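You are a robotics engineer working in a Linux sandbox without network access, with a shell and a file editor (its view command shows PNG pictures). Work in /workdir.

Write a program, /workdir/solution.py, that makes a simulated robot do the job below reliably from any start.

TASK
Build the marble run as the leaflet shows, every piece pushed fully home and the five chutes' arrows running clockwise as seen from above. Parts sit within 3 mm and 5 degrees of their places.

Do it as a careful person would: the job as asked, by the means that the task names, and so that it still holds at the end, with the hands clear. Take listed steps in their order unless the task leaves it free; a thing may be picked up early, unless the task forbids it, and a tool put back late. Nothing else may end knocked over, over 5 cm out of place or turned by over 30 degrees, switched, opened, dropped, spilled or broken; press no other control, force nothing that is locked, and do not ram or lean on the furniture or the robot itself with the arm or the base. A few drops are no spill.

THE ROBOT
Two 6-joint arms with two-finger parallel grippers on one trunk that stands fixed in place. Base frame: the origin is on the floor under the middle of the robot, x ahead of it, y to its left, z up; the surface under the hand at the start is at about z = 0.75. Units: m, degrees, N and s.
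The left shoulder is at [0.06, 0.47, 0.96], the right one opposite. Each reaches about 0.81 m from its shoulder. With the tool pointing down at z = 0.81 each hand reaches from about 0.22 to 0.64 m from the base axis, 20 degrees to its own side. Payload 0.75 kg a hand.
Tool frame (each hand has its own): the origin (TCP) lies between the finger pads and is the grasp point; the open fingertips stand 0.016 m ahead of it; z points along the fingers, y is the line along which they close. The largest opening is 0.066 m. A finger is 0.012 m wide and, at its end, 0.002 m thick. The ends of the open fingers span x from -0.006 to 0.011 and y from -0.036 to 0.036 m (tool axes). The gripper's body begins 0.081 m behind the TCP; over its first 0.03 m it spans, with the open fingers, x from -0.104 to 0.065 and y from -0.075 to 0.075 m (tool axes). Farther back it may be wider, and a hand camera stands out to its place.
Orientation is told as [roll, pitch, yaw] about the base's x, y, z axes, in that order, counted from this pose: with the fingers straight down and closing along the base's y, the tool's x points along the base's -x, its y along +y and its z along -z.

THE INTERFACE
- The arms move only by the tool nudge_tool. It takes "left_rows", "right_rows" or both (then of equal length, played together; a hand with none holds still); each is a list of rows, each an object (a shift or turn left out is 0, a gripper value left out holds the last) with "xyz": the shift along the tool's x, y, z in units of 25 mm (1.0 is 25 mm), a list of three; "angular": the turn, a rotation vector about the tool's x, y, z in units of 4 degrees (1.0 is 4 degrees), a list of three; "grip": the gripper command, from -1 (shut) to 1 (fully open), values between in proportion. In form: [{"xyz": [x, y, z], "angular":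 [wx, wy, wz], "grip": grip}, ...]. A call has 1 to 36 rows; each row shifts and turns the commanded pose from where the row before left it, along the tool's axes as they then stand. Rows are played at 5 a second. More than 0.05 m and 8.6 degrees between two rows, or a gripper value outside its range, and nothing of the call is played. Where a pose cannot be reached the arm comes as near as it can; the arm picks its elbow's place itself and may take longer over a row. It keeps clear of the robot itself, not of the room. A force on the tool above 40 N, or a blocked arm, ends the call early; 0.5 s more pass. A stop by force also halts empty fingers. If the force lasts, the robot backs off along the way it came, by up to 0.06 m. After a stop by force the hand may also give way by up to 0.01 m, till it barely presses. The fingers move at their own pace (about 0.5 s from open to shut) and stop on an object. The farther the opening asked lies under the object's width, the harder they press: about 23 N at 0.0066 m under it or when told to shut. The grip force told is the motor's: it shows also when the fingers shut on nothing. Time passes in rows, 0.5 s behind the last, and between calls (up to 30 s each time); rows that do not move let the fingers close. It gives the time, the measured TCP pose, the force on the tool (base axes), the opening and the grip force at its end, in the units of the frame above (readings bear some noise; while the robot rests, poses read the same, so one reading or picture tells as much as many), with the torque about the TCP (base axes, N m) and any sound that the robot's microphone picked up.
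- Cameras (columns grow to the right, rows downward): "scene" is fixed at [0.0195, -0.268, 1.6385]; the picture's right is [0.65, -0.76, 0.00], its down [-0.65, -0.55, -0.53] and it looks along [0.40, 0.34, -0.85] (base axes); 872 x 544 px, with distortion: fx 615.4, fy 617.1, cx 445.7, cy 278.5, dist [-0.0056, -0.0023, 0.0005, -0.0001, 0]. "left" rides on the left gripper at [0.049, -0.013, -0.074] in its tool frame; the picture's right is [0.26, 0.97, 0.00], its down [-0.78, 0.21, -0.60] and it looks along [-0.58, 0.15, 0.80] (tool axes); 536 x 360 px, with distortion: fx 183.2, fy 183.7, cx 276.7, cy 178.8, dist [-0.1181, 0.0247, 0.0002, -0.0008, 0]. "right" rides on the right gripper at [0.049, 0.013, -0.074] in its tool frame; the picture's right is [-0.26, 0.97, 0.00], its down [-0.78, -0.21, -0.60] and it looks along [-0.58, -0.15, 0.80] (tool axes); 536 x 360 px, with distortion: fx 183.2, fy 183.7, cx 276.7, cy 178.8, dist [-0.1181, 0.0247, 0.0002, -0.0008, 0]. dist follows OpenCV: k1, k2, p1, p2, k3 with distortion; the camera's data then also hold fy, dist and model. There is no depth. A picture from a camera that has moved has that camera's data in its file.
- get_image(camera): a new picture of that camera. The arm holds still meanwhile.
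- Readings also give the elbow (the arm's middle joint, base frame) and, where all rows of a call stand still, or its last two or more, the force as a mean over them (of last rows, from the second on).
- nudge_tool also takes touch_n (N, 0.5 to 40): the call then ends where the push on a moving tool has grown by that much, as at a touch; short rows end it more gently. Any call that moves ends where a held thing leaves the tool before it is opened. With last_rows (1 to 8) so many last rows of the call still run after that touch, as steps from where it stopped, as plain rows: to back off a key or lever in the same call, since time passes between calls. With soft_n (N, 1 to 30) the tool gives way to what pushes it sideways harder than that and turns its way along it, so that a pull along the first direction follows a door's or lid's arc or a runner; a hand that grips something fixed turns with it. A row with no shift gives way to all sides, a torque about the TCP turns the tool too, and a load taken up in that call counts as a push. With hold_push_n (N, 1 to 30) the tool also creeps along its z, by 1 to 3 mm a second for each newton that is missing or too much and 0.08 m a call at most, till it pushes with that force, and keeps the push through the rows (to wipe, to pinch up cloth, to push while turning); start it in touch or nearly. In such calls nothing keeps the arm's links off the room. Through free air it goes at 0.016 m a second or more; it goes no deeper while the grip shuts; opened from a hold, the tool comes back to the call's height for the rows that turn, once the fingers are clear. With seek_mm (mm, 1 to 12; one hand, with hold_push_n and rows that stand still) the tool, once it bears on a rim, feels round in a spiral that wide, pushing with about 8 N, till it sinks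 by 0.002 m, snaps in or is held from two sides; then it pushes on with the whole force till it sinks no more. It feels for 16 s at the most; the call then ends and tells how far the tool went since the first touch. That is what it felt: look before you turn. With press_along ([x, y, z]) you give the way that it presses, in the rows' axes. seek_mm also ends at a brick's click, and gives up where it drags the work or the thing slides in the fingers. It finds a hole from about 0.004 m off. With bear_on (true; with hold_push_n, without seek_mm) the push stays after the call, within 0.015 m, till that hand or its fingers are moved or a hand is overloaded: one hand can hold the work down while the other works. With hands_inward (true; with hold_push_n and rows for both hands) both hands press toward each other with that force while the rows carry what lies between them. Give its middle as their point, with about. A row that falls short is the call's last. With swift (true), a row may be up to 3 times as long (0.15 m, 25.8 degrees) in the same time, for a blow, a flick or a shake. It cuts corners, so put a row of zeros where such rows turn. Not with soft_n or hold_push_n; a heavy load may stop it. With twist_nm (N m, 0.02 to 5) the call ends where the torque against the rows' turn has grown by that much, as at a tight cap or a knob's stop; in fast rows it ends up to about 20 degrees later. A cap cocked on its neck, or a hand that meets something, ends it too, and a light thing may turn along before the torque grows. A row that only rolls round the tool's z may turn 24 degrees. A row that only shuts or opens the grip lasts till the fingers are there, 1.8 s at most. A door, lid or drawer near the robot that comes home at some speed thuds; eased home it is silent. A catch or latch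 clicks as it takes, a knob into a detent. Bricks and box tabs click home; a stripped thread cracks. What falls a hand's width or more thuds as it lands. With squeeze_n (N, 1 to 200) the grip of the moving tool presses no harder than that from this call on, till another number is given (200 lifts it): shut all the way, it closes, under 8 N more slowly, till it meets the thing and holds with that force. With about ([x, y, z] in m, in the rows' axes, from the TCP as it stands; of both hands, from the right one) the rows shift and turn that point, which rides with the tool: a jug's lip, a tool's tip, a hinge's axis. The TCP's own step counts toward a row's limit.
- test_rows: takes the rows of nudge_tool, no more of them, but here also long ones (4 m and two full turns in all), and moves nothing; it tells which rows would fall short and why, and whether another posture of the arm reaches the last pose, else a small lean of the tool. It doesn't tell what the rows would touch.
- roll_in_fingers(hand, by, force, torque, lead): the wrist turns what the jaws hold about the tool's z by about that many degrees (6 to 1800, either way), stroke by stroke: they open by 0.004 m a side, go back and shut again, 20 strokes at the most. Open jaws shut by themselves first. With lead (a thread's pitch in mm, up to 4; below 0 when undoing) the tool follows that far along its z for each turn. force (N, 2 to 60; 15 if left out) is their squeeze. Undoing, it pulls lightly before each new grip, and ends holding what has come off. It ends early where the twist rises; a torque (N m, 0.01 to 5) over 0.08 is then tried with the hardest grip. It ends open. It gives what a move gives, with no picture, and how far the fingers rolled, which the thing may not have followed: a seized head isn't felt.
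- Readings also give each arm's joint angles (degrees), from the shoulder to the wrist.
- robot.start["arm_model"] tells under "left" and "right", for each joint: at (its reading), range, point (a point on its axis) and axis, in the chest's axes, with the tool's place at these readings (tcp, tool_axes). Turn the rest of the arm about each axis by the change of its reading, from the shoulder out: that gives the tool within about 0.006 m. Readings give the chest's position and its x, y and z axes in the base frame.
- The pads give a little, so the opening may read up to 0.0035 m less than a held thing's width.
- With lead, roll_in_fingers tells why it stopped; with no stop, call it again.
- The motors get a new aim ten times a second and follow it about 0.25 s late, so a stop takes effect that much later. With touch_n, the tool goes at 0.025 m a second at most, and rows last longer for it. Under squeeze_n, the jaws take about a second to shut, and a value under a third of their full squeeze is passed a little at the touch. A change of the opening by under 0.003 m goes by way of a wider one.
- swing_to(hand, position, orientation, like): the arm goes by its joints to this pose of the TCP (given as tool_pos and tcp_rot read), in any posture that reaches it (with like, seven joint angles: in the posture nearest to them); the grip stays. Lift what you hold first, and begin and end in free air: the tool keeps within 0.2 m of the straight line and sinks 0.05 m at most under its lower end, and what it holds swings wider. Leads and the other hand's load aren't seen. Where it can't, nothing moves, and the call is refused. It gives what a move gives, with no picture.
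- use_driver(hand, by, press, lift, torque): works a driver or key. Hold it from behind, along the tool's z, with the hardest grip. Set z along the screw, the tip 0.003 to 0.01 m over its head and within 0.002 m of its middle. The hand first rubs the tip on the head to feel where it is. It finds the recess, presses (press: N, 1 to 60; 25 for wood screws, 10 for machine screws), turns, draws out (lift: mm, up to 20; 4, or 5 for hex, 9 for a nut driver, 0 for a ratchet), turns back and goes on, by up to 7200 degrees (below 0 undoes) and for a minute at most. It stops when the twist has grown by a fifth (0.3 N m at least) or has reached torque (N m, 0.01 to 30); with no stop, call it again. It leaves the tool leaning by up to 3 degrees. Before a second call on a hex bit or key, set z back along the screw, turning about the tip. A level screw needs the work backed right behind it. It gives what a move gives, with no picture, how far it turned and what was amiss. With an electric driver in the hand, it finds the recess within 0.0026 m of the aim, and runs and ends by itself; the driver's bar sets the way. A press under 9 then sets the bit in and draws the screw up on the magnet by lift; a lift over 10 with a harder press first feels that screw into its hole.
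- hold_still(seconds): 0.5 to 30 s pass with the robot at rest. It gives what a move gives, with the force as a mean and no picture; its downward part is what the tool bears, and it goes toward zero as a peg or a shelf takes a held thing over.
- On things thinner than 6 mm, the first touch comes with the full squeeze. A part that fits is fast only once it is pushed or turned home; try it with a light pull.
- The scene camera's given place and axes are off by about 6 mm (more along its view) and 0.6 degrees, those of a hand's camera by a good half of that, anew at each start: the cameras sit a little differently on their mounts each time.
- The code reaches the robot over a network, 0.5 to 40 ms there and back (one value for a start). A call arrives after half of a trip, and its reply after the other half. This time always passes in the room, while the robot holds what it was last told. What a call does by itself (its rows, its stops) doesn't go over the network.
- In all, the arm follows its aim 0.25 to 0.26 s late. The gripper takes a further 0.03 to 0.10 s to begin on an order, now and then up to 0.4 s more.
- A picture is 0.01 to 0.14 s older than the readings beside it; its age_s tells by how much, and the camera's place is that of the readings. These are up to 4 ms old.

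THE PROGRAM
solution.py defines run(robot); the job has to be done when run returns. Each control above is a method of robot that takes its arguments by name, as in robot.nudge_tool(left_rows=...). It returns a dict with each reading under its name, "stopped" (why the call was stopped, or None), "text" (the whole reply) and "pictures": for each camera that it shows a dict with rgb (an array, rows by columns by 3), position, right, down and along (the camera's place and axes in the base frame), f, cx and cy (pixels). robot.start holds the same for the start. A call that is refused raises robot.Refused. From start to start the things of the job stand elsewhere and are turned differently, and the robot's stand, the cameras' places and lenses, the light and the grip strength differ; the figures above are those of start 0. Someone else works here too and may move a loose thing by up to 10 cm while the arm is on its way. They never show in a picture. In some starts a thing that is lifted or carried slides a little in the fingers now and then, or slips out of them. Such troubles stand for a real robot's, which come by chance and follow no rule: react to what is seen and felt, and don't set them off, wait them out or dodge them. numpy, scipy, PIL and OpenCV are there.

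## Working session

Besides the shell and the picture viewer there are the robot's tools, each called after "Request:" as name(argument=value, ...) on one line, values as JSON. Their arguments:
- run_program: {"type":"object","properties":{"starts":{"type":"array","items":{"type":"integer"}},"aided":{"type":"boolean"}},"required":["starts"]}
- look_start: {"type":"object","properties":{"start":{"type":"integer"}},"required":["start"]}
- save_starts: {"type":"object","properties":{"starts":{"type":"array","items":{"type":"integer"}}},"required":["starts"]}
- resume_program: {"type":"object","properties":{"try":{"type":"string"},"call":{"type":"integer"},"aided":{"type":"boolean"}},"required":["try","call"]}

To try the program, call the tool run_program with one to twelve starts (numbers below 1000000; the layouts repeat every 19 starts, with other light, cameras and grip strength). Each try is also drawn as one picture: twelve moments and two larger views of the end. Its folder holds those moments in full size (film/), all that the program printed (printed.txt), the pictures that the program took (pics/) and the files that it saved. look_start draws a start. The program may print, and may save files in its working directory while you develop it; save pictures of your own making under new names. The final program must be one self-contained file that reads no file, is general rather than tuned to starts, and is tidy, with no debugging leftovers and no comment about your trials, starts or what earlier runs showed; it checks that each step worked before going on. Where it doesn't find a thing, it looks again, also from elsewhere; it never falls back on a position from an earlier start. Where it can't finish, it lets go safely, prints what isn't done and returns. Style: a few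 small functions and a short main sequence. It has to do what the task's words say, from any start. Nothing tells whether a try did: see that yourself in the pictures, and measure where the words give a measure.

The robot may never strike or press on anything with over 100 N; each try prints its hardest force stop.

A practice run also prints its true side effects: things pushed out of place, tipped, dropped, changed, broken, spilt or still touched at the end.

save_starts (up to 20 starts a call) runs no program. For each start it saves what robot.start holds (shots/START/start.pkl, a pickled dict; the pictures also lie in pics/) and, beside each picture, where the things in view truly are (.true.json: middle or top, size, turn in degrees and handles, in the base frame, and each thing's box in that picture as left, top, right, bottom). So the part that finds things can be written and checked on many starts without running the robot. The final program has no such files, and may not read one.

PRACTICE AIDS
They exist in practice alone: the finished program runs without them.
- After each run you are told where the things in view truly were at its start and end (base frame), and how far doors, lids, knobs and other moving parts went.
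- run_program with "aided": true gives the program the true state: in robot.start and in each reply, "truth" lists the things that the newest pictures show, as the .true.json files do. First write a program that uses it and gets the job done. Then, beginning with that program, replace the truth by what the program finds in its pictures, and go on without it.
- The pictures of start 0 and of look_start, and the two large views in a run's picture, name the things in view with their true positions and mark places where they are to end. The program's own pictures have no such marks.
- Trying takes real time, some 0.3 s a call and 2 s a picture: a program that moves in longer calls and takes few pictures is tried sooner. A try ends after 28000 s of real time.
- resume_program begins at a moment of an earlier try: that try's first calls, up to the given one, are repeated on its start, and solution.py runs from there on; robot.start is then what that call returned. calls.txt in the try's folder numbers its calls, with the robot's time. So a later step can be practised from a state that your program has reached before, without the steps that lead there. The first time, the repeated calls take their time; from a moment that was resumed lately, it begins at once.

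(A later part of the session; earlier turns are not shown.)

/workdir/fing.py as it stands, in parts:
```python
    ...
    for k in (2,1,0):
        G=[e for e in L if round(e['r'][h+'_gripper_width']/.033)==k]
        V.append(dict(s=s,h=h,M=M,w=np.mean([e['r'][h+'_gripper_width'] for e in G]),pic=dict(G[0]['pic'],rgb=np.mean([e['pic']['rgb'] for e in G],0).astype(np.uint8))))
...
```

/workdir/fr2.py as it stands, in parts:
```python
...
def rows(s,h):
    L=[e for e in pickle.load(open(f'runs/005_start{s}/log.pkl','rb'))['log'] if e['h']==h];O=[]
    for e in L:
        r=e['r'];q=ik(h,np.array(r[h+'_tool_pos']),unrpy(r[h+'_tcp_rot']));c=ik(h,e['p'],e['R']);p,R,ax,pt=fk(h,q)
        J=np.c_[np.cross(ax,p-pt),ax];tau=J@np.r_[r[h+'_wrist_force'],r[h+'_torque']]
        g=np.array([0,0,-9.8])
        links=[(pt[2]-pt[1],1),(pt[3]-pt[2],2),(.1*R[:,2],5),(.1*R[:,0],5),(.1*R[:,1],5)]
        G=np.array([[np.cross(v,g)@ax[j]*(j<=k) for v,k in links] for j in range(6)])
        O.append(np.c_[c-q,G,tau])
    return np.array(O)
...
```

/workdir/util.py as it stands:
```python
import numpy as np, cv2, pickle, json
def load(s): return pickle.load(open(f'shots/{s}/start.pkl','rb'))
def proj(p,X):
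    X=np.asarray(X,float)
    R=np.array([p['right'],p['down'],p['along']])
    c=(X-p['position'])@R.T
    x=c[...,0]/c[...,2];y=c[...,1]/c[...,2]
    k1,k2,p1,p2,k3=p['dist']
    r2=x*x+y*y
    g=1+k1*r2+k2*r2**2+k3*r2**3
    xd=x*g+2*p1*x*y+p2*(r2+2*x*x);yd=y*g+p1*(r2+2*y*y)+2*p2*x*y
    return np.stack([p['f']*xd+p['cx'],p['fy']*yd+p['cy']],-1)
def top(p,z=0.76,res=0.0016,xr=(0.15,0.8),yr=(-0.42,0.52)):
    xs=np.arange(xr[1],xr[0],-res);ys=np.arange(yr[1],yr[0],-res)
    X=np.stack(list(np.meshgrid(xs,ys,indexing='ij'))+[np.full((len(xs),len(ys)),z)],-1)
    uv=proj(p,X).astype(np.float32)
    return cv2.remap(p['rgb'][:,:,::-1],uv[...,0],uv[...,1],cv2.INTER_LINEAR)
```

```bash
mkdir -p /workdir/src && cd /workdir && cat > src/p1_geometry.py <<'E'
"""Builds the marble run of the leaflet with two arms.

Each arm first calibrates itself against the base plate and its board. The
pieces are then found with the hand cameras and, in the leaflet's order, picked
up, set over their sockets by sight, pushed home and checked.
"""
import itertools
from collections import namedtuple

import cv2
import numpy as np
from scipy.spatial import ConvexHull

MM = 1e-3
DEG = np.pi / 180
X, Y, Z = np.eye(3)


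# ------------------------------------------------------------------ geometry

def unit(v):
    return v / np.maximum(np.linalg.norm(v, axis=-1, keepdims=True), 1e-12)


def rotation(vector):
    return cv2.Rodrigues(np.asarray(vector, float))[0]


def rotation_vector(matrix):
    return cv2.Rodrigues(np.ascontiguousarray(matrix))[0].ravel()


def frame(axes=np.eye(3), origin=(0, 0, 0)):
    pose = np.eye(4)
    pose[:3, :3], pose[:3, 3] = axes, origin
    return pose


def inverse(pose):
    return frame(pose[:3, :3].T, -pose[:3, 3] @ pose[:3, :3])


def apply(pose, points):
    return np.asarray(points) @ pose[:3, :3].T + pose[:3, 3]


def shifted(pose, by):
    return frame(pose[:3, :3], pose[:3, 3] + by)


def twist(motion, centre):
    """The rigid motion that shifts `centre` by motion[:3] and turns about it by motion[3:]."""
    turn = rotation(motion[3:])
    return frame(turn, centre - turn @ centre + motion[:3])


def gap(goal, pose, centre):
    """The twist about `centre` that takes `pose` to `goal`."""
    change = goal @ inverse(pose)
    return np.r_[apply(change, centre) - centre, rotation_vector(change[:3, :3])]


def spread(shift_mm, turn_deg):
    """The covariance of a twist, from its standard deviations."""
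    return np.diag(np.r_[np.ones(3) * shift_mm * MM, np.ones(3) * turn_deg * DEG] ** 2)


def angle_between(a, b):
    return np.arccos(np.clip(unit(a) @ unit(b), -1, 1))


def heading(vector):
    return np.arctan2(vector[1], vector[0])


def tool_axes(azimuth, tilt, bank=0.0):
    """Fingers down, then banked sideways, tilted forward and turned to face `azimuth`."""
    return rotation(azimuth * Z) @ rotation(-tilt * Y) @ rotation(bank * X) @ np.diag([-1.0, 1, -1])
E
cat > src/p2_shapes.py <<'E'
# -------------------------------------------------------------------- shapes

FACES = 18


class Shape:
    """Convex solids and visible edges of a thing. Built in mm, held in m."""

    def __init__(self, middle=(0, 0, 22), posts=(0,)):
        self.middle = np.array(middle) * MM
        self.posts = np.outer(posts, X) * MM
        self.solids = np.zeros((0, FACES, 4))
        self.edges = np.zeros((0, 4, 3))
        self.skin = np.zeros((0, 3))
        self.cones = []

    def _add_edges(self, points, tangents, face_a=Z, face_b=-Z):
        """An edge shows where just one of its two faces looks at the camera."""
        rows = np.stack(np.broadcast_arrays(points * MM, tangents, face_a, face_b), 1)
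        self.edges = np.vstack([self.edges, rows])
        return self

    def _add_solid(self, planes, skin):
        planes = np.resize(planes, (FACES, 4)) * [1, 1, 1, MM]
        self.solids = np.vstack([self.solids, planes[None]])
        self.skin = np.vstack([self.skin, skin * MM])
        return self

    def line(self, a, b, step=3):
        points = stations(a, b, step)
        return self._add_edges((points[1:] + points[:-1]) / 2, unit(points[1] - points[0]))

    def ring(self, centre, radius):
        out = circle(int(2 * radius))
        return self._add_edges(centre + radius * out, np.cross(Z, out))

    def block(self, corners):
        corners = np.array(corners, float)
        hull = ConvexHull(corners)
        pairs = {tuple(sorted(p)) for s in hull.simplices for p in itertools.combinations(s, 2)}
        skin = np.vstack([stations(corners[a], corners[b], 12) for a, b in pairs])
        return self._add_solid(np.unique(hull.equations.round(5), axis=0), np.unique(skin, axis=0))

    def box(self, xs, ys, zs):
        return self.block(list(itertools.product(xs, ys, zs)))

    def lathe(self, x, profile):
        """A solid of revolution; the profile lists (radius, height) from the foot up."""
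        profile = np.array([(0, profile[0][1]), *profile, (0, profile[-1][1])], float)
        normals = unit(np.diff(profile, axis=0))[:, ::-1] * [1, -1]
        for (r, z), a, b in zip(profile[1:], normals, normals[1:]):
            if a[0] * b[1] > a[1] * b[0] and z > 2:
                out = circle(int(2 * r) + 1)
                self._add_edges([x, 0, z] + r * out, np.cross(Z, out),
                                a[0] * out + a[1] * Z, b[0] * out + b[1] * Z)
        out = circle(FACES - 2)
        for (r0, z0), (r1, z1), n in zip(profile, profile[1:], normals):
            if z1 > z0:
                side, low, high = n[0] * out + n[1] * Z, [x, 0, z0] + r0 * out, [x, 0, z1] + r1 * out
                planes = np.vstack([np.c_[side, -(side * low).sum(1)], [0, 0, 1, -z1], [0, 0, -1, z0]])
                self._add_solid(planes, np.vstack([low, high]))
                self.cones.append(np.array([x, r0, z0, r1, z1]) * MM)
        return self

    def outline(self, eye):
        """Points and tangents of the edges and contours that face `eye`."""
        points, tangents, face_a, face_b = self.edges.transpose(1, 0, 2)
        sight = eye - points
        shown = (sight * face_a).sum(1) * (sight * face_b).sum(1) < 0
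        points, tangents = [points[shown]], [tangents[shown]]
        for x, r0, z0, r1, z1 in self.cones:
            ratio = (r0 + (r1 - r0) * (eye[2] - z0) / (z1 - z0)) / (np.hypot(eye[0] - x, eye[1]) + 1e-9)
            for side in (-1, 1) if abs(ratio) < 0.97 else ():
                angle = heading(eye - x * X) + side * np.arccos(ratio)
                out = np.array([np.cos(angle), np.sin(angle), 0])
                limb = stations([x, 0, z0] + r0 * out, [x, 0, z1] + r1 * out, 3 * MM)
                points.append((limb[1:] + limb[:-1]) / 2)
                tangents.append(unit(np.diff(limb, axis=0)))
        return np.vstack(points), np.vstack(tangents)


def circle(count):
    angles = np.arange(count) * 2 * np.pi / count
    return np.stack([np.cos(angles), np.sin(angles), 0 * angles], 1)


def stations(a, b, step):
    return np.linspace(a, b, int(np.ceil(np.linalg.norm(np.subtract(b, a)) / step)) + 1)


class Body:
    """A shape at a pose."""

    def __init__(self, shape, pose, kind=None):
        self.shape, self.pose, self.kind = shape, pose, kind

    def at(self, pose):
        return Body(self.shape, pose, self.kind)

    @property
    def centre(self):
        return apply(self.pose, self.shape.middle)

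    @property
    def axis(self):
        return self.pose[:3, 2]

    @property
    def solids(self):
        return self.shape.solids @ inverse(self.pose)

    @property
    def skin(self):
        return apply(self.pose, self.shape.skin)

    @property
    def posts(self):
        return apply(self.pose, self.shape.posts)


SPIGOT = [(13.2, 0), (13.2, 7), (16, 7)]


def add_column(shape, x):
    return shape.lathe(x, SPIGOT + [(16, 44)]).ring((x, 0, 44), 13.55)


def add_trough(shape, xs, floors, tops, half=11):
    ends = list(zip(xs, floors, tops))
    for side in (-1, 1):
        for level, face in ((1, -Z), (2, Z)):
            a, b = [np.array([end[0], side * half, end[level]], float) for end in ends]
            shape._add_edges(stations(a, b, 3)[1:-1], unit(b - a), side * Y, face)
    return shape.block([(x, y, z) for x, *zs in ends for y in (-half, half) for z in zs])


def chute_shape():
    shape = add_column(add_column(Shape(posts=(-50, 50)), -50), 50)
    return add_trough(shape, (-38, 38), (17, 10), (29, 22))


def dish_shape():
    shape = add_column(Shape(middle=(41, 0, 16), posts=(0, 70.7)), 0)
    shape.lathe(70.7, [(13.2, 0), (13.2, 7), (27, 7), (27, 21)])
    return add_trough(shape, (12, 46), (10, 7), (22, 19))


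def stand_shape():
    """The wooden base plate on its green board."""
    shape = Shape(middle=(0, 0, 16)).box((-78, 78), (-78, 78), (0, 15.6)).box((-190, 100), (-340, 340), (-6, -0.4))
    for xs, ys, z, step in (((-77.8, 77.8), (-77.8, 77.8), 15.6, 3), ((-77.6, 77.6), (-77.6, 77.6), 0.6, 6),
                            ((-190, 100), (-340, 340), -0.4, 6)):
        corners = [(xs[i], ys[j], z) for i, j in ((0, 0), (0, 1), (1, 1), (1, 0), (0, 0))]
        for a, b in zip(corners, corners[1:]):
            shape.line(a, b, step)
    for x, y in [(0, 0), *itertools.product((-50, 50), repeat=2)]:
        shape.ring((x, y, 15.3), 13.5)
    return shape


FINGER_OUTLINE = [(20, 22, -42), (8.5, 1.5, 15.4), (8.5, 0.5, 15.4), (-2, 0.3, 15), (-19, 7, -55)]


def finger_shape(opening):
    shape = Shape(middle=(0, 0, -20))
    for side in (-1, 1):
        def place(points):
            return (np.array(points) + opening / MM / 2 * Y) * [1, side, 1]
        tip = [(x, y, 15.5) for x in (-2.5, 8.5) for y in (0.3, 2)]
        root = [(x, y, -45) for x in (-17, 21) for y in (6, 23)]
        knuckle = [(x, y, z) for x, z in ((21, -43), (25, -52), (19, -62), (19, -81), (-19, -81), (-20, -45))
                   for y in (7, 28)]
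        shape.block(place(tip + root)).block(place(knuckle))
        back, outer, near, far, inner = place(FINGER_OUTLINE)
        shape.line(back, outer, 2).line(near, far, 1).line(far, inner, 2)
    return shape


CHUTES = ("blue", "red", "yellow", "purple", "orange")
SHAPES = dict.fromkeys(CHUTES, chute_shape()) | {
    "tube": add_column(Shape(), 0),
    "dish": dish_shape(),
    "funnel": Shape().lathe(0, SPIGOT + [(16, 20), (28, 36), (28, 44)]).ring((0, 0, 44), 25.5),
    "spire": Shape().lathe(0, SPIGOT + [(16, 18), (2, 44)]),
}
E
cat > src/p3_vision.py <<'E'
# -------------------------------------------------------------------- vision

# Ranges of hue (degrees), saturation and brightness (the board's is 1).
COLOURS = {
    "board": (115, 165, 0.2, 0.7, 0.2, 9),
    "wood": (22, 38, 0.36, 0.66, 0.95, 9),
    "red": (-11, 11, 0.5, 1, 0.15, 9),
    "orange": (12, 32, 0.66, 1, 0.25, 9),
    "yellow": (35, 64, 0.56, 1, 0.25, 9),
    "dish": (168, 198, 0.42, 1, 0.2, 9),
    "blue": (205, 232, 0.42, 1, 0.25, 9),
    "purple": (255, 302, 0.3, 1, 0.25, 9),
    "funnel": (315, 347, 0.35, 1, 0.3, 9),
    "tube": (-12, 348, 0, 0.15, 0.72, 9),
    "spire": (-12, 348, 0, 0.22, 0, 0.58),
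}
BOARD_RGB = np.array([0.66, 1.0, 0.79], np.float32)

Fit = namedtuple("Fit", "body information share count")


def hidden(points, eye, solids):
    """Which points lie behind one of the convex solids, as seen from `eye`."""
    normals = solids[..., :3].astype(np.float32)
    start = (solids[..., :3] @ eye + solids[..., 3] + 0.55 * MM).astype(np.float32)[..., None]
    rate = normals @ (points - eye).T.astype(np.float32)
    with np.errstate(divide="ignore", invalid="ignore"):
        crossing = -start / rate
    enter = np.where(rate < 0, crossing, 0).max(1)
    leave = np.where(rate >= 0, crossing, 1).min(1)
    return (np.maximum(enter, 0) < np.minimum(leave, 1)).any(0)


class View:
    """A picture, the pose of its camera and the pixels that the fingers cover."""

    def __init__(self, picture, pose, fingers):
        self.picture, self.pose = picture, pose
        rgb = cv2.GaussianBlur(picture["rgb"].astype(np.float32) / 255, (0, 0), 0.6)
        self.lab = cv2.cvtColor(rgb, cv2.COLOR_RGB2Lab)
        self.labels = self._classify(rgb)
        self.covered = np.zeros(self.labels.shape, np.uint8)
        self.directions = None
        self.cover(fingers)

    @staticmethod
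    def _classify(rgb):
        hue, saturation, value = cv2.split(cv2.cvtColor(rgb, cv2.COLOR_RGB2HSV))
        board = (hue > 115) & (hue < 168) & (saturation > 0.2) & (saturation < 0.5) & (value > 0.15)
        reference = np.median(rgb[board], 0) if board.sum() > 500 else BOARD_RGB / 2
        hue, saturation, value = cv2.split(cv2.cvtColor(rgb * (BOARD_RGB / reference), cv2.COLOR_RGB2HSV))
        hue = (hue + 12) % 360 - 12
        labels = np.zeros(hue.shape, np.uint8)
        for label, (h0, h1, s0, s1, v0, v1) in enumerate(COLOURS.values(), 1):
            labels[(hue >= h0) & (hue <= h1) & (saturation >= s0) & (saturation <= s1)
                   & (value >= v0) & (value <= v1)] = label
        return labels

    def cover(self, fingers):
        """Masks the fingers, then notes the direction of the edges in what is left."""
        self.covered[:] = 1
        self.covered[3:-3, 3:-3] = 0
        for planes in fingers.solids if fingers else ():
            corners = fingers.skin[(fingers.skin @ planes[:, :3].T + planes[:, 3]).max(1) < 1e-5]
            corners = corners[(corners - self.eye) @ self.pose[:3, 2] > 4 * MM]
            hull = cv2.convexHull(self.pixels(corners).clip(-3000, 3000).round().astype(np.int32))
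            cv2.fillConvexPoly(self.covered, hull, 1)
            cv2.polylines(self.covered, [hull], True, 1, 7)
        dx, dy = cv2.Sobel(self.lab, -1, 1, 0) / 8, cv2.Sobel(self.lab, -1, 0, 1) / 8
        xx, xy, yy = (cv2.transform(a * b, np.ones((1, 3))) for a, b in ((dx, dx), (dx, dy), (dy, dy)))
        weight = 1000.0 * (1 - self.covered) / (xx + yy + 6)
        self.directions = np.dstack([(xx - yy) * weight, 2 * xy * weight]).astype(np.int16)

    @property
    def eye(self):
        return self.pose[:3, 3]

    def mask(self, colour):
        return (self.labels == list(COLOURS).index(colour) + 1).astype(np.float32)

    def pixels(self, points):
        p = self.picture
        local = (points - self.eye) @ self.pose[:3, :3]
        depth = np.maximum(local[..., 2], 1e-4)
        x, y = local[..., 0] / depth, local[..., 1] / depth
        k1, k2, p1, p2, k3 = p.get("dist", np.zeros(5))
        r2 = np.minimum(x * x + y * y, 6)
        gain = 1 + r2 * (k1 + r2 * (k2 + r2 * k3)) + 2 * np.clip(p1 * y + p2 * x, -0.1, 0.1)
        return np.stack([p["f"] * (x * gain + p2 * r2) + p["cx"],
                         p.get("fy", p["f"]) * (y * gain + p1 * r2) + p["cy"]], -1)

    @staticmethod
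    def sample(image, pixels, outside=0, how=cv2.INTER_LINEAR):
        return cv2.remap(image, pixels.clip(-9, 9999).astype(np.float32), None, how, borderValue=outside)

    def shows(self, points, obstacles):
        """Which points are in the picture, clear of the fingers and of the obstacles."""
        if not len(points):
            return np.zeros(0, bool)
        shown = self.sample(self.covered, self.pixels(points)[None], 1, cv2.INTER_NEAREST)[0] == 0
        if obstacles and shown.any():
            shown[shown] = ~hidden(points[shown], self.eye, np.vstack([b.solids for b in obstacles]))
        return shown

    def edges(self, body, others):
        """The visible edge points of a body: pixels, normals, pixel motion per twist, weights."""
        points, tangents = body.shape.outline(apply(inverse(body.pose), self.eye))
        points, tangents = apply(body.pose, points), tangents @ body.pose[:3, :3].T
        shown = self.shows(points, [body, *others])
        points, tangents = points[shown], tangents[shown]
        pixels = self.pixels(points)
        slope = np.stack([(self.pixels(points + 1e-5 * e) - pixels) * 1e5 for e in (X, Y, Z)], 2)
        along = (slope @ tangents[..., None])[..., 0]
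        motion = np.concatenate([slope, np.cross((points - body.centre)[:, None], slope)], 2)
        return pixels, unit(along)[:, ::-1] * [1, -1], motion, np.minimum(np.linalg.norm(along, axis=1) * MM, 1)

    def nearest_edges(self, pixels, normals, reach):
        """How far along each normal the picture has an edge, and how clear that is."""
        steps = np.arange(-reach - 1, reach + 1.01, 0.5)
        profile = self.sample(self.lab, pixels[:, None] + steps[:, None] * normals[:, None], how=cv2.INTER_LANCZOS4)
        slope = np.linalg.norm(profile[:, 2:] - profile[:, :-2], axis=2)
        before, here, after, steps = slope[:, :-2], slope[:, 1:-1], slope[:, 2:], steps[2:-2]
        merit = np.where((here >= before) & (here > after), np.sqrt(here) * np.exp(-0.5 * (steps / reach) ** 2), 0)
        best = np.arange(len(pixels)), merit.argmax(1)
        a, b, c = before[best], here[best], after[best]
        offset = steps[best[1]] + np.clip(0.25 * (a - c) / np.minimum(a - 2 * b + c, -1e-6), -0.5, 0.5)
        direction = unit(self.sample(self.directions, (pixels + offset[:, None] * normals)[None])[0].astype(float))
        aligned = (direction * doubled(normals)).sum(1) > 0.6
        return offset, (merit[best] > 0) * aligned * b * b / (b * b + 3)


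def doubled(normals):
    """Directions with their angle doubled, so that opposite ones are alike."""
    return np.stack([normals[:, 0] ** 2 - normals[:, 1] ** 2, 2 * normals[:, 0] * normals[:, 1]], 1)


def search_pose(views, body, doubt, others=(), tries=1500):
    """Moves a body, within the covariance `doubt`, to where the pictures' edges match it best."""
    random = np.random.default_rng(0)
    root = np.linalg.cholesky(doubt + 1e-14 * np.eye(6))
    sights = [(view, view.edges(body, others)) for view in views]
    sights = [(view, [a[::len(a) // 250 + 1] for a in edges]) for view, edges in sights if len(edges[0])]
    total = sum(edges[3].sum() for _, edges in sights)
    best = np.zeros((1, 6))
    for blur, width in ((2.5, 1.2), (2.0, 0.45), (1.3, 0.18), (0.8, 0.07)):
        guesses = np.vstack([best, best[random.integers(len(best), size=tries)] + random.normal(0, width, (tries, 6))])
        score = -0.002 * (guesses ** 2).sum(1)
        for view, (pixels, normals, motion, weights) in sights:
            moved = pixels + (guesses @ root.T @ motion.reshape(-1, 6).T).reshape(len(guesses), -1, 2)
            found = view.sample(cv2.GaussianBlur(view.directions, (0, 0), blur), moved)
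            score += found.reshape(len(guesses), -1) @ (doubled(normals) * weights[:, None]).ravel() / total / 1000
        best = guesses[np.argsort(-score)[:12]]
    return body.at(twist(root @ best[0], body.centre) @ body.pose)


def refine_pose(views, body, doubt, others=(), reaches=(3, 2, 1.5, 1.5), prior=None):
    """Fits a body's edges to the pictures; `share` tells how many of them were found."""
    prior = body.pose if prior is None else prior
    stiffness = np.linalg.inv(doubt + 1e-14 * np.eye(6))
    for reach in reaches:
        rows = []
        for view in views:
            pixels, normals, motion, weights = view.edges(body, others)
            if len(pixels):
                rows.append(np.c_[(motion * normals[..., None]).sum(1), *view.nearest_edges(pixels, normals, reach), weights])
        if not rows:
            return Fit(body, np.zeros((6, 6)), 0.0, 0.0)
        rows = np.vstack(rows)
        slopes, (offsets, clarity, weights) = rows[:, :6], rows[:, 6:].T
        pull, step = stiffness @ gap(prior, body.pose, body.centre), np.zeros(6)
        for _ in range(4):
            trust = weights * clarity / (1 + ((offsets - slopes @ step) / (0.3 * reach)) ** 2)
            information = slopes.T @ (slopes * trust[:, None])
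            step = np.linalg.solve(information + stiffness, slopes.T @ (trust * offsets) + pull)
        body = body.at(twist(step, body.centre) @ body.pose)
    found = (abs(offsets - slopes @ step) < 0.9) & (clarity > 0.25)
    return Fit(body, information, weights @ found / weights.sum(), weights.sum())


def locate(views, body, doubt, others=()):
    return refine_pose(views, search_pose(views, body, doubt, others), doubt, others, prior=body.pose)
E
cat > build.py <<'E'
import sys,glob
parts=sorted(glob.glob('/workdir/src/p*.py'))
text='\n\n'.join(open(p).read().rstrip('\n')+'\n' for p in parts)
open('/workdir/core.py','w').write(text)
if len(sys.argv)>1:
    extra='' if sys.argv[1]=='final' else ''.join('\n\n'+open(a).read() for a in sys.argv[1:])
    open('/workdir/solution.py','w').write(text+extra)
E
cat > dv.py <<'E'
from core import *
import pickle
np.set_printoptions(suppress=True,precision=2,linewidth=200)
def draw(v,bodies,z=2,crop=None,gamma=.8,col=(0,255,255),cover=False):
    im=(255*(v.picture['rgb'][:,:,::-1]/255.)**gamma).astype(np.uint8)
    if cover: im[v.covered>0,2]=120
    im=cv2.resize(im,None,fx=z,fy=z,interpolation=cv2.INTER_CUBIC)
    for b in bodies:
        for u in (v.edges(b,[o for o in bodies if o is not b])[0]+.5)*z-.5: cv2.circle(im,tuple(np.round(u).astype(int)),1 if z>1.5 else 0,col,-1)
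    if crop is not None:
        x,y,w,h=[int(round(a*z)) for a in crop];im=np.pad(im,((h,h),(w,w),(0,0)))[y+h:y+2*h,x+w:x+2*w]
    return im
def sheet(ims,n,name='v/a.png'):
    H=max(i.shape[0] for i in ims);W=max(i.shape[1] for i in ims)
    ims=[np.pad(i,((0,H-i.shape[0]),(0,W-i.shape[1]),(0,0))) for i in ims];ims+=[ims[0]*0]*(-len(ims)%n)
    cv2.imwrite(name,np.vstack([np.hstack(ims[i:i+n]) for i in range(0,len(ims),n)]))
def kind_of(name):
    for k in list(CHUTES)+['tube','dish','funnel','spire']:
        if k in name: return k
def truth_body(t):
    k=kind_of(t['name']);R=rotation(Z*t['yaw']*DEG)
    return Body(SHAPES[k],frame(R,t['centre']-R@[.04085*(k=='dish'),0,.022]),k)
E
python3 build.py; cat > fing3.py <<'E'
from dv import *
import core
from scipy.optimize import least_squares
V=pickle.load(open('fing.pkl','rb'))
for v in V:
    u,_,w=np.linalg.svd(v['M'][:3,:3]);v['M'][:3,:3]=u@w;v['v']=View(v['pic'],v['M'],None)
x0=np.r_[np.ravel(FINGER_OUTLINE),np.zeros(48)];x=x0.copy()
def pts(x,i):
    v=V[i];m=x[15+6*(i//3):21+6*(i//3)];v['v'].pose=twist(m*np.r_[[MM]*3,[DEG]*3],v['M'][:3,3])@v['M'];O=x[:15].reshape(5,3);P=[];T=[]
    for side in (-1,1):
        o=(O+v['w']*500*Y)*[1,side,1]*MM
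        for a,b,t0,t1,n in ((0,1,.3,.95,20),(2,3,.25,.8,6),(3,4,.03,.9,25)):
            if v['w']<.01 and a: continue
            P.append(o[a]+np.linspace(t0,t1,n)[:,None]*(o[b]-o[a]));T.append(np.tile(o[b]-o[a],(n,1)))
    P=np.vstack(P);u=v['v'].pixels(P);t=unit(v['v'].pixels(P+1e-3*np.vstack(T))-u);return u,t[:,::-1]*[1,-1]
for L in (10,8,5,3,2,2):
    M=[]
    for i in range(24):
        u,n=pts(x,i);o,w=V[i]['v'].nearest_edges(u,n,L);M.append((u+o[:,None]*n,n,w))
    def res(x): return np.concatenate([((pts(x,i)[0]-u)*n).sum(1)*w for i,(u,n,w) in enumerate(M)]+[(x[:15]-x0[:15])*.3,x[15:]*np.tile([2,2,2,5,5,2],8)])
    o=least_squares(res,x,loss='soft_l1',f_scale=.3,max_nfev=8);x=o.x
print(x[:15].reshape(5,3),x[15:].reshape(8,6),np.median(abs(o.fun)),np.percentile(abs(o.fun),95))
core.FINGER_OUTLINE[:]=x[:15].reshape(5,3)
ims=[]
for i in (0,4,6,13):
    v=V[i]['v'];f=Body(finger_shape(V[i]['w']),np.eye(4));im=draw(v,[f],1.5);v.cover(f);im[cv2.resize(v.covered,None,fx=1.5,fy=1.5)>0,2]=150;ims.append(im[120:])
sheet(ims,2)
E
python3 fing3.py
```

```text
[[ 20.11  24.39 -41.06]
 [  8.7   -0.23  15.49]
 [  8.54   0.07  15.07]
 [ -1.3   -0.15  14.32]
 [-27.26   7.26 -59.27]] [[-0.12 -0.59  0.43 -0.03 -0.01  0.1 ]
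 [-0.47  0.32  0.21 -0.06  0.01  0.24]
 [ 0.05 -0.75  0.46  0.01 -0.02 -0.23]
 [-0.16 -0.62 -0.1  -0.02 -0.04  0.1 ]
 [ 0.5  -0.58  0.03  0.02  0.04 -0.28]
 [ 0.02 -0.49 -0.03 -0.02 -0.01  0.43]
 [ 0.27 -0.6  -1.02  0.06  0.02 -0.07]
 [ 0.   -0.81 -0.98  0.01  0.01 -0.15]] 0.11281911516408967 0.6771590435439
```

View /workdir/v/a.png

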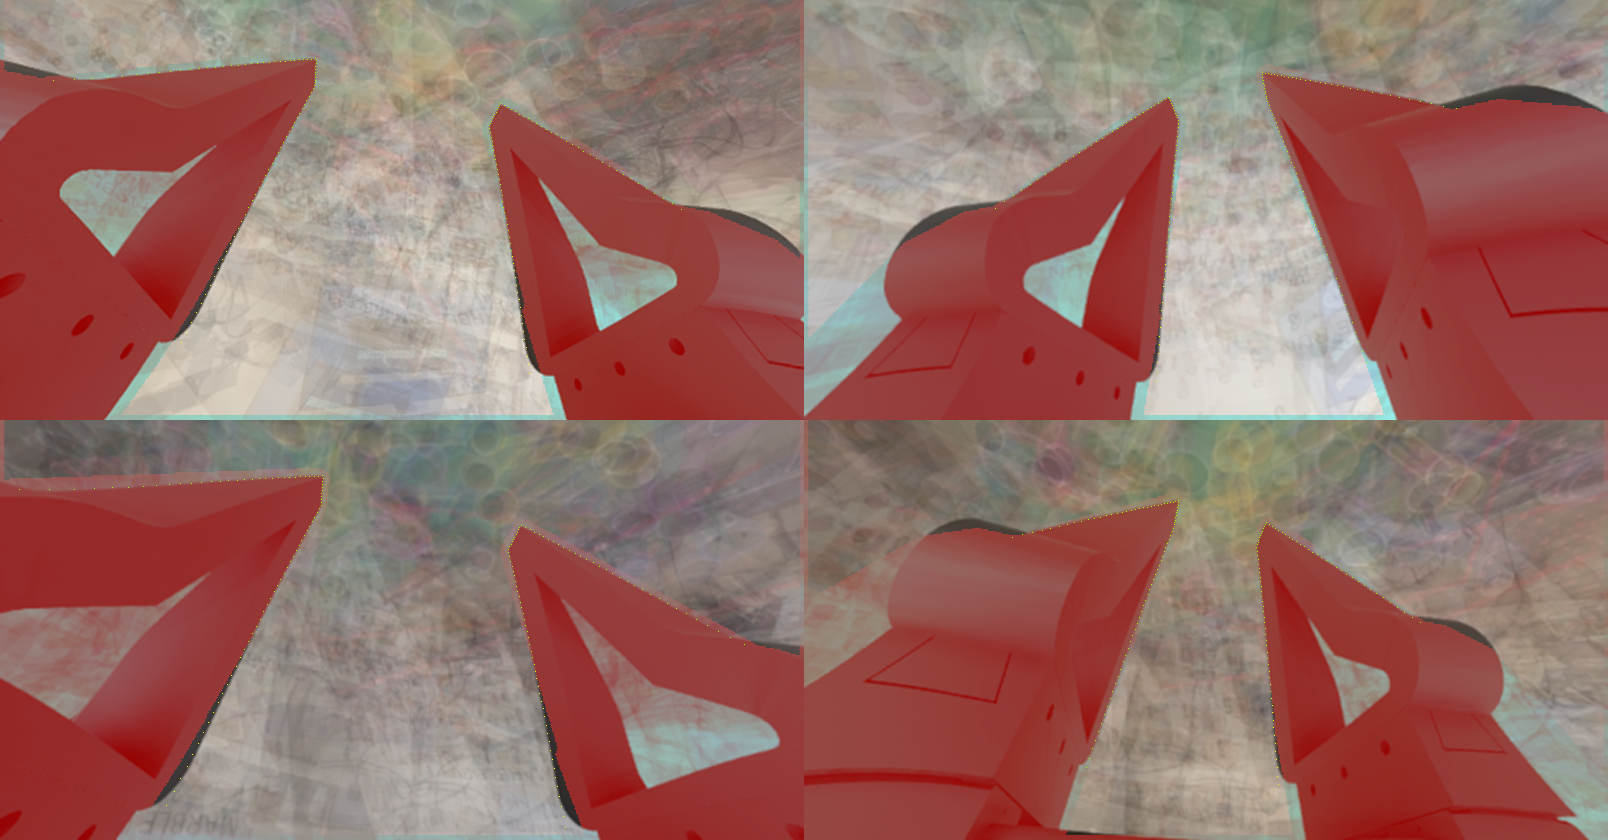

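```bash
cd /workdir && python3 - <<'E'
p='src/p2_shapes.py';t=open(p).read()
a=t.index('FINGER_OUTLINE =');b=t.index('CHUTES =')
t=t[:a]+'''def mirrored(points, opening):
    """The points of one finger, for both fingers."""
    return [(np.array(points) + opening / MM / 2 * Y) * [1, side, 1] for side in (-1, 1)]


@functools.cache
def finger_shape(opening):
    tip = [(x, y, 15.3) for x in (-1.5, 8.7) for y in (0, 2)]
    root = [(x, y, -45) for x in (-22, 21) for y in (6, 25)]
    knuckle = [(x, y, z) for x, z in ((23, -42), (26, -50), (19, -62), (19, -81), (-19, -81), (-26, -56), (-22, -45))
               for y in (6, 29)]
    shape = Shape()
    for corners in mirrored(tip + root, opening) + mirrored(knuckle, opening):
        shape.block(corners)
    return shape


def finger_outline(opening):
    """The fingers' contour as their own camera sees it."""
    shape = Shape(middle=(0, 0, -10))
    contour = [(19.1, 22.2, -36), (9.2, 0.9, 13), (8.1, 0.1, 15), (-1.3, -0.15, 14.3), (-24, 6.3, -50)]
    for back, outer, near, far, inner in mirrored(contour, opening):
        shape.line(back, outer, 2).line(near, far, 1).line(far, inner, 2)
    return shape


'''+t[b:]
open(p,'w').write(t)
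p='src/p1_geometry.py';t=open(p).read().replace('import itertools','import functools\nimport itertools');open(p,'w').write(t)
E
cat > src/p4_arm.py <<'E'
# ---------------------------------------------------------------------- arms

UPPER_ARM, FOREARM, HAND, ELBOW_SET = 0.30585, 0.30, 0.1997, 11.23 * DEG
JOINT_LOW = np.array([-170, -95, 24, -150, 11, -168]) * DEG
JOINT_HIGH = np.array([170, 68, 165, 150, 120, 168]) * DEG
WIDE = 66 * MM
# Unknowns of an arm: joint offsets, its foot's twist, its camera's twist.
CALIBRATION_SPREAD = np.r_[np.array([0.5, 0.5, 0.5, 3.5, 1.8, 0.8]) * DEG,
                           np.array([20, 20, 4]) * MM, np.array([0.5, 0.5, 3]) * DEG,
                           np.array([4, 4, 5]) * MM, np.array([0.4, 0.4, 0.4]) * DEG]


class Stopped(Exception):
    """The robot ended a move early."""


class Arm:
    """One arm. Poses are true ones: readings corrected by the calibration."""

    def __init__(self, robot, name):
        self.robot, self.name = robot, name
        self.side = 1 if name == "left" else -1
        self.shoulder = np.array([0.06, 0.47 * self.side, 0.96])
        along, right = np.array([-0.5767, 0.1528 * self.side, 0.8025]), np.array([0.2561 * self.side, 0.9667, 0])
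        self.nominal_mount = frame(unit(np.array([right, np.cross(along, right), along])).T,
                                   [0.0487, -0.013 * self.side, -0.0742])
        self.sightings = []
        self.covariance = np.diag(CALIBRATION_SPREAD ** 2)
        self._set_errors(np.zeros(18))
        self._read(robot.start)
        self.aim, self.direction = None, np.zeros(6)

    # Kinematics

    def chain(self, q):
        """The tool's nominal pose, and the twist of the tool for a turn of each joint."""
        upper = rotation(q[0] * Z) @ rotation((q[1] + ELBOW_SET) * Y)
        fore = upper @ rotation((q[2] - ELBOW_SET) * Y) @ rotation(q[3] * Z)
        tool = fore @ rotation(q[4] * Y) @ rotation(q[5] * Z)
        elbow = self.shoulder + UPPER_ARM * upper[:, 2]
        wrist = elbow + FOREARM * fore[:, 2]
        tip = wrist + HAND * tool[:, 2]
        axes = np.array([Z, upper[:, 1], upper[:, 1], fore[:, 2], fore[:, 1], tool[:, 2]])
        levers = tip - np.array([self.shoulder, self.shoulder, elbow, wrist, wrist, wrist])
        return frame(tool, tip), np.c_[np.cross(axes, levers), axes]

    def tool_at(self, q):
        return self.foot @ self.chain(q + self.errors[:6])[0]

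    def joints_for(self, poses):
        """The joint readings for one pose or for many; nan where out of reach."""
        poses = inverse(self.foot) @ poses
        x, y, z = (poses[..., :3, 3] - HAND * poses[..., :3, 2] - self.shoulder).T
        with np.errstate(invalid="ignore"):
            bend = np.arccos((x * x + y * y + z * z - UPPER_ARM ** 2 - FOREARM ** 2) / (2 * UPPER_ARM * FOREARM))
        waist = np.arctan2(y, x)
        lean = np.arctan2(np.hypot(x, y), z) - np.arctan2(FOREARM * np.sin(bend), UPPER_ARM + FOREARM * np.cos(bend))
        across = np.stack([-np.sin(waist), np.cos(waist), 0 * x], -1)
        along = np.stack([np.cos(waist) * np.sin(lean + bend), np.sin(waist) * np.sin(lean + bend), np.cos(lean + bend)], -1)
        m = np.stack([np.cross(across, along), across, along], -2) @ poses[..., :3, :3]
        return np.stack([waist, lean - ELBOW_SET, bend + ELBOW_SET, np.arctan2(m[..., 1, 2], m[..., 0, 2]),
                         np.arccos(m[..., 2, 2].clip(-1, 1)), np.arctan2(m[..., 2, 1], -m[..., 2, 0])], -1) - self.errors[:6]

    def leeway(self, poses):
        """The smallest distance of a joint from its limits; negative where out of reach."""
        q = self.joints_for(poses)
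        return np.nan_to_num(np.minimum(q - JOINT_LOW, JOINT_HIGH - q).min(-1), nan=-1)

    @property
    def pose(self):
        return self.tool_at(self.q)

    # Calibration

    def _set_errors(self, errors):
        self.errors = errors
        self.foot = twist(errors[6:12], self.shoulder)
        self.mount = twist(errors[12:], self.nominal_mount[:3, 3]) @ self.nominal_mount

    def camera_at(self, q):
        """The camera's pose; without q, its pose on the tool."""
        return self.mount if q is None else self.tool_at(q) @ self.mount

    def _sensitivity(self, q, centre):
        errors, camera, columns = self.errors, self.camera_at(q), []
        for change in np.eye(18) * 1e-3:
            self._set_errors(errors + change)
            columns.append(gap(self.camera_at(q), camera, centre) * 1e3)
        self._set_errors(errors)
        return np.array(columns).T

    def sight(self, view, q, body, floor):
        """Finds a body of known place in a view, and corrects the calibration by it."""
        view.pose, slopes = self.camera_at(q), self._sensitivity(q, body.centre)
        doubt = slopes @ self.covariance @ slopes.T + 4 * floor
        fit = refine_pose([view], locate([view], body, doubt).body, spread(30, 10), reaches=(5, 3, 2, 1.5, 1.5))
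        if fit.share < 0.6 or fit.count < 60:
            return False
        noise = np.linalg.inv(fit.information + np.eye(6)) + floor
        self.sightings.append((q, body, inverse(view.pose) @ fit.body.pose, np.linalg.inv(noise)))
        for _ in range(2):
            normal = np.diag(CALIBRATION_SPREAD ** -2.0)
            pull = -normal @ self.errors
            for q, body, seen, information in self.sightings:
                slopes, miss = self._sensitivity(q, body.centre), gap(body.pose, self.camera_at(q) @ seen, body.centre)
                normal, pull = normal + slopes.T @ information @ slopes, pull + slopes.T @ information @ miss
            self.covariance = np.linalg.inv(normal)
            self._set_errors(self.errors + self.covariance @ pull)
        return True

    # Readings

    def _read(self, reply):
        roll, pitch, yaw = np.array(reply[self.name + "_tcp_rot"]) * DEG
        pose = frame(tool_axes(yaw, -pitch, roll), reply[self.name + "_tool_pos"])
        q = np.delete(reply[self.name + "_joint angles"], 2) * DEG * [-self.side, 1, 1, -self.side, 1, -self.side]
        rough, twists = self.chain(q)
        slopes = twists * np.repeat([15, 1], 3)
        miss = gap(pose, rough, rough[:3, 3]) * np.repeat([15, 1], 3)
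        self.q = q + np.linalg.solve(slopes @ slopes.T + np.eye(6), slopes @ miss)
        self.opening = reply[self.name + "_gripper_width"]
        self.force = np.array(reply.get(self.name + "_mean force", reply[self.name + "_wrist_force"]))
        self.reply = reply

    def picture(self):
        return self.robot.get_image(camera=self.name)["pictures"][self.name]

    def view_of(self, picture, q):
        return View(picture, self.camera_at(q), Body(finger_shape(round(self.opening, 3)), self.tool_at(q)))

    def look(self):
        return self.view_of(self.picture(), self.q)

    # Motion

    def lead(self, q, direction):
        """How far the command has to lead each joint, against its weight and friction."""
        pose, twists = self.chain(q)
        shoulder, elbow = -twists[1, 2], -twists[2, 2]
        overhang = pose[:2, 2] @ [np.cos(q[0]), np.sin(q[0])] * HAND
        elbow_load = 10.0 * (elbow - overhang) + 2.7 * overhang
        shoulder_load = elbow_load + 17.6 * (shoulder - elbow)
        sag = np.array([0, -0.165 * shoulder_load, -0.16 * elbow_load, 0, 0, 0])
        friction = np.array([0.2, 0.12 * shoulder_load, 0.47, 0.3, 0.3, 0.3])
        return (sag + friction * direction) * DEG

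    def swing(self, q):
        """Goes to a posture in free air; this also makes the commanded pose known."""
        self.aim = q + self.lead(q, 0)
        pose = self.chain(self.aim)[0]
        axes = pose[:3, :3] * [-1, 1, -1]
        angles = np.array([np.arctan2(axes[2, 1], axes[2, 2]), -np.arcsin(axes[2, 0]), heading(axes[:, 0])]) / DEG
        like = np.insert(self.aim / DEG * [-self.side, 1, 1, -self.side, 1, -self.side], 2, 0)
        self._read(self.robot.swing_to(hand=self.name, position=pose[:3, 3].tolist(),
                                       orientation=angles.tolist(), like=like.tolist()))

    def command(self, aims, opening=None, **options):
        """Plays commanded postures, one a row."""
        for start in range(0, len(aims), 36):
            poses = [self.chain(q)[0] for q in [self.aim, *aims[start:start + 36]]]
            steps = [inverse(a) @ b for a, b in zip(poses, poses[1:])]
            rows = [{"xyz": (s[:3, 3] / 0.025).tolist(), "angular": (rotation_vector(s[:3, :3]) / DEG / 4).tolist()}
                    for s in steps]
            if opening is not None:
                rows[0]["grip"] = float(np.clip(2 * opening / WIDE - 1, -1, 1))
            self._read(self.robot.nudge_tool(**{self.name + "_rows": rows}, **options))
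            self.aim = aims[start + len(rows) - 1]
            if self.reply["stopped"]:
                raise Stopped(self.reply["stopped"])

    def follow(self, postures, opening=None, **options):
        """Moves through postures, each joint led by as much as its friction needs."""
        aims, last, offset = [], self.q, self.aim - self.q - self.lead(self.q, self.direction)
        for q in postures:
            direction = np.where(abs(q - last) > 0.03 * DEG, np.sign(q - last), self.direction)
            offset = np.where(direction == self.direction, offset * np.exp(-abs(q - last) / (10 * DEG)), 0)
            self.direction, last = direction, np.where(abs(q - last) > 0.03 * DEG, q, last)
            aims.append(q + self.lead(q, direction) + offset.clip(-0.5 * DEG, 0.5 * DEG))
        self.command(aims, opening, **options)

    def path(self, goals, pace):
        """Postures along straight lines through the goals; pace 1 is the fastest."""
        poses = [self.pose]
        for goal in goals:
            start = poses[-1]
            motion = gap(goal, start, start[:3, 3])
            rows = int(max(np.linalg.norm(motion[:3]) / 0.022, np.linalg.norm(motion[3:]) / (4.3 * DEG)) / pace) + 1
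            shares = np.arange(1, rows + 1) / rows
            shares -= 0.3 * np.sin(2 * np.pi * shares) / (2 * np.pi)
            poses += [twist(motion * share, start[:3, 3]) @ start for share in shares]
        return self.joints_for(np.array(poses[1:]))

    def move(self, *goals, pace=1.0, opening=None, **options):
        self.follow(self.path(goals, pace), opening, **options)

    def settle(self, goal, tolerance=0.4 * MM, tries=5):
        """Corrects the tool's pose until the readings agree with the goal."""
        for _ in range(tries):
            miss = gap(goal, self.pose, goal[:3, 3])
            if max(np.linalg.norm(miss[:3]), 0.08 * np.linalg.norm(miss[3:])) < tolerance:
                return True
            self.move(goal, pace=0.15)
        return False

    def grip(self, opening, **options):
        self.command([self.aim] * 2, opening, **options)
E
cat > src/p5_survey.py <<'E'
# -------------------------------------------------------------------- survey

BOARD_TOP, DESK_TOP = 0.756, 0.750
# Tool poses for looking, about the base plate: x, y toward the arm, z, azimuth toward the arm, tilt.
SURVEY_POSES = [(-0.19, 0.30, 0.19, 0, -8), (-0.19, 0.12, 0.19, -15, -5), (-0.08, 0.16, 0.19, 5, -3),
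                (-0.09, 0.32, 0.19, 25, -8), (0.03, 0.28, 0.19, 0, 0), (0.03, 0.22, 0.2, -100, 5)]
PLATE_POSES = [(-0.01, 0.12, 0.13, -85, 20), (-0.08, 0.08, 0.12, -45, 25), (-0.12, 0.03, 0.15, -5, 25),
               (-0.05, 0.06, 0.27, -50, 10)]


def within_reach(arm, pose):
    """The pose, drawn toward the shoulder as far as needed."""
    for _ in range(40):
        if arm.leeway(pose) > 6 * DEG:
            break
        pose = shifted(pose, unit((arm.shoulder - pose[:3, 3]) * [1, 1, 0]) * 0.008)
    return pose


def looking_pose(arm, plate, x, y, z, azimuth, tilt):
    return within_reach(arm, plate @ frame(tool_axes(arm.side * azimuth * DEG, tilt * DEG), (x, arm.side * y, z)))


def rest_pose(arm):
    return frame(tool_axes(-arm.side * 20 * DEG, 10 * DEG), (0.34, arm.side * 0.38, 1.0))


def ground_grid(xs, ys, z, cell):
    x, y = np.meshgrid(np.arange(*xs, cell), np.arange(*ys, cell), indexing="ij")
    return np.stack([x, y, np.full_like(x, z)], -1)


def find_plate(view):
    """The rough pose of the wooden plate, from its colours; None if it isn't in full view."""
    grid = ground_grid((0.25, 0.85), (-0.45, 0.45), BOARD_TOP + 0.016, 2 * MM)
    wood, red, board = (view.sample(view.mask(c), view.pixels(grid)) for c in ("wood", "red", "board"))
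    score = cv2.blur(wood + red / 2, (78, 78)) * (1.6 * cv2.blur(board, (100, 100)) - cv2.blur(board, (78, 78))).clip(0, 0.3)
    centre = grid.reshape(-1, 3)[score.argmax()]
    near = np.linalg.norm(grid - centre, axis=2) < 0.115
    tab = (red > 0.5) & (np.linalg.norm(grid - centre, axis=2) < 0.085)
    if score.max() < 0.17 or tab.sum() < 100:
        return None
    face = cv2.morphologyEx((((wood > 0.5) & near) | tab).astype(np.uint8), cv2.MORPH_OPEN, np.ones((3, 3)))
    (x, y), size, angle = cv2.minAreaRect(grid[face > 0][:, :2].astype(np.float32))
    if not 0.135 < min(size) <= max(size) < 0.19:
        return None
    quarters = np.round((heading(centre - grid[tab].mean(0)) / DEG - angle) / 90)
    return frame(rotation((angle + 90 * quarters) * DEG * Z), (x, y, BOARD_TOP))


def seek_plate(arms):
    for (x, y), arm in itertools.product([(0.44, 0.18), (0.5, 0.25), (0.36, 0.1), (0.56, 0.3)], arms):
        arm.move(within_reach(arm, frame(tool_axes(-arm.side * 60 * DEG, 0), (x, arm.side * y, 1.08))))
        plate = find_plate(arm.look())
        arm.move(rest_pose(arm))
        if plate is not None:
            return plate
    return None


def calibrate(arm, stand):
    """Learns the arm's errors from pictures of the stand and of its own fingers; returns these views."""
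    shots = []
    for spot in PLATE_POSES[::-1] + SURVEY_POSES[::-1]:
        arm.move(looking_pose(arm, stand.pose, *spot))
        shots.append((arm.picture(), arm.q))
    arm.move(rest_pose(arm))
    blend = View(dict(shots[0][0], rgb=np.mean([p["rgb"] for p, _ in shots], 0)), arm.mount, None)
    fingers = arm.sight(blend, None, Body(finger_outline(arm.opening), np.eye(4)), spread(0.3, 0.3))
    for _ in range(2):
        used = [id(s[0]) for s in arm.sightings]
        for picture, q in shots:
            if id(q) not in used:
                arm.sight(arm.view_of(picture, q), q, stand, spread(0.25, 0.06))
    return [arm.view_of(*shot) for shot in shots] if fingers and len(arm.sightings) > 5 else None
E
cat > xdev.py <<'E'
import pickle,time,sys
np.set_printoptions(suppress=True,precision=2,linewidth=220)
class Spy:
    def __init__(s,robot): s.r=robot;s.start=robot.start;s.Refused=robot.Refused;s.truth=robot.start.get('truth');s.n=0;s.f=open('log.pkl','wb')
    def __getattr__(s,k):
        def f(**kw):
            o=getattr(s.r,k)(**kw);s.n+=1
            if k=='get_image': s.truth=o.get('truth')
            extra=[l for l in o['text'].split('\n') if not l.startswith(('left_','right_','time_s','chest','left joints','right joints','taken'))]
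            if extra: print('   #',s.n,extra)
            return o
        return f
def kind_of(name):
    for k in list(CHUTES)+['tube','dish','funnel','spire']:
        if k in name: return k
def truth_body(t):
    k=kind_of(t['name']);R=rotation(Z*t['yaw']*DEG)
    return Body(SHAPES[k],frame(R,t['centre']-R@[.04085*(k=='dish'),0,.022]),k)
def keep(robot,tag,view,arm,**kw):
    pickle.dump(dict(tag=tag,n=robot.n,pic=view.picture,pose=view.pose,tool=arm.pose,opening=arm.opening,truth=robot.truth,**kw),robot.f);robot.f.flush()
E
cat > x1.py <<'E'
def run(robot):
    robot=Spy(robot);arms=[Arm(robot,h) for h in ('left','right')]
    for a in arms: a.swing(a.joints_for(rest_pose(a)))
    plate=seek_plate(arms);print('plate',plate[:3,3]*1e3,heading(plate[:,0])/DEG)
    stand=Body(stand_shape(),plate);H=[]
    for a in arms:
        t=time.process_time();vs=calibrate(a,stand)
        print(a.name,len(a.sightings),a.errors[:6]/DEG,a.errors[6:9]/MM,a.errors[9:12]/DEG,a.errors[12:15]/MM,a.errors[15:]/DEG,time.process_time()-t)
        for q,b,seen,I in a.sightings:
            m=gap(b.pose,a.camera_at(q)@seen,b.centre);print('    ',m[:3]/MM,m[3:]/DEG,round(m@I@m,1))
        for v in vs: keep(robot,'cal',v,a,plate=plate)
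        print('lag at rest',(a.aim-a.q-a.lead(a.q,a.direction))/DEG)
        for spot in [(-0.15,.25,.12,-20,10),(0,.03,.12,-40,35),(-.05,.05,.24,-40,20)]:
            a.move(looking_pose(a,plate,*spot));q0=a.aim.copy()
            for k in list(range(1,7))+list(range(5,-7,-1))+list(range(-5,5)):
                a.command([q0+k*DEG*np.array([.15,.4,.3,.25,.25,.25])]);H.append((a.name,spot,k,a.aim,a.q,a.force,a.lead(a.q,1),a.lead(a.q,-1)))
            a.direction=np.ones(6)
        # press on the plate
        g=looking_pose(a,plate,-.05,0,.035,-45,35);a.move(shifted(g,.08*Z),opening=0);a.move(g,pace=.5);a.settle(g);print('settled',gap(g,a.pose,g[:3,3])/np.repeat([MM,DEG],3),apply(inverse(plate),a.pose[:3,3])/MM)
        a.move(shifted(g,-.007*Z),pace=.1);q0=a.aim.copy();K=np.array([43*4,265,227,10,37,10.])
        for F in (0,4,8,12,16,20,24,12,0):
            a.command([q0+a.chain(a.q)[1][:,2]*-F/K]*3)
            print('press',F,apply(inverse(plate),apply(a.pose,[.0086,0,.015]))/MM,a.force,a.reply[a.name+'_torque'],(a.aim-a.q-a.lead(a.q,0))/DEG,'tau',-a.chain(a.q)[1]@np.r_[a.force,a.reply[a.name+'_torque']])
            if F in (0,24): keep(robot,'press',a.look(),a,plate=plate)
        a.move(shifted(g,.12*Z),pace=.5);a.move(rest_pose(a),opening=WIDE)
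    pickle.dump(H,open('hyst.pkl','wb'))
E
python3 build.py xdev.py x1.py && python3 - <<'E'
from dv import *
import time
from util import load
class R: pass
ok=0
for s in range(38):
    r=R();r.start=load(s)
    for h in ('left','right'):
        a=Arm(r,h);v=View(r.start['pictures'][h],a.mount,None);t=time.time()
        f=a.sight(v,None,Body(finger_outline(a.opening),np.eye(4)),spread(.3,.3))
        p=find_plate(a.view_of(r.start['pictures'][h],a.q))
        if not f or p is not None or s<3: print(s,h,f,a.errors[12:15]/MM,a.errors[15:]/DEG,None if p is None else (p[:2,3]*1e3,heading(p[:,0])/DEG),round(time.time()-t,2))
E
```

```text
0 left True [-0.55  3.82 -0.79] [-0.22  0.03 -0.24] None 0.06
0 right True [-5.2  -0.76  8.69] [ 0.04 -0.18 -0.08] None 0.05
1 left True [ 1.4   2.36 -4.84] [ 0.08 -0.07 -0.34] None 0.05
1 right True [-2.27 -0.   -3.65] [-0.04 -0.26  0.37] None 0.05
2 left True [-1.67  0.12  5.69] [-0.2  -0.28 -0.18] None 0.05
2 right True [-0.44  3.23 -1.87] [-0.05 -0.35  0.17] None 0.05
4 right True [-2.06 -3.69  5.08] [ 0.02 -0.    0.11] (array([465.41, -83.02]), np.float64(-0.9710159301757811)) 0.08
15 right True [-1.58 -2.22  4.15] [ 0.1  -0.21 -0.01] (array([499.27, -71.29]), np.float64(-1.9749374389648438)) 0.06
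16 left True [-2.65  3.95 -0.37] [-0.22 -0.4   0.04] (array([531.,  57.]), np.float64(0.0)) 0.05
18 left True [ 5.33 -2.79 -4.5 ] [-0.25  0.05 -0.11] (array([500., -26.]), np.float64(0.0)) 0.05
18 right True [-2.11  0.21  0.06] [ 0.1  -0.17 -0.13] (array([523.66, -24.54]), np.float64(-3.73138427734375)) 0.05
23 right True [ 5.95  1.55 -6.57] [ 0.26 -0.24  0.1 ] (array([461., -87.]), np.float64(0.0)) 0.04
28 right True [ 4.37  4.99 -4.83] [-0.07 -0.03  0.26] (array([538.49, -21.18]), np.float64(-4.085609436035156)) 0.06
29 left True [ 0.05  3.62 -0.3 ] [-0.26 -0.26 -0.38] (array([509., 121.]), np.float64(0.0)) 0.05
30 left True [-1.49 -2.06  2.89] [-0.14 -0.19 -0.32] (array([451.74,  16.39]), np.float64(4.666861057281494)) 0.05
31 left True [-5.22 -0.97  1.61] [-0.33  0.   -0.09] (array([508.31,  76.77]), np.float64(-3.0940704345703125)) 0.07
35 left True [-1.55  1.54  2.15] [-0.11 -0.14 -0.26] (array([534.,  52.]), np.float64(0.0)) 0.05
```

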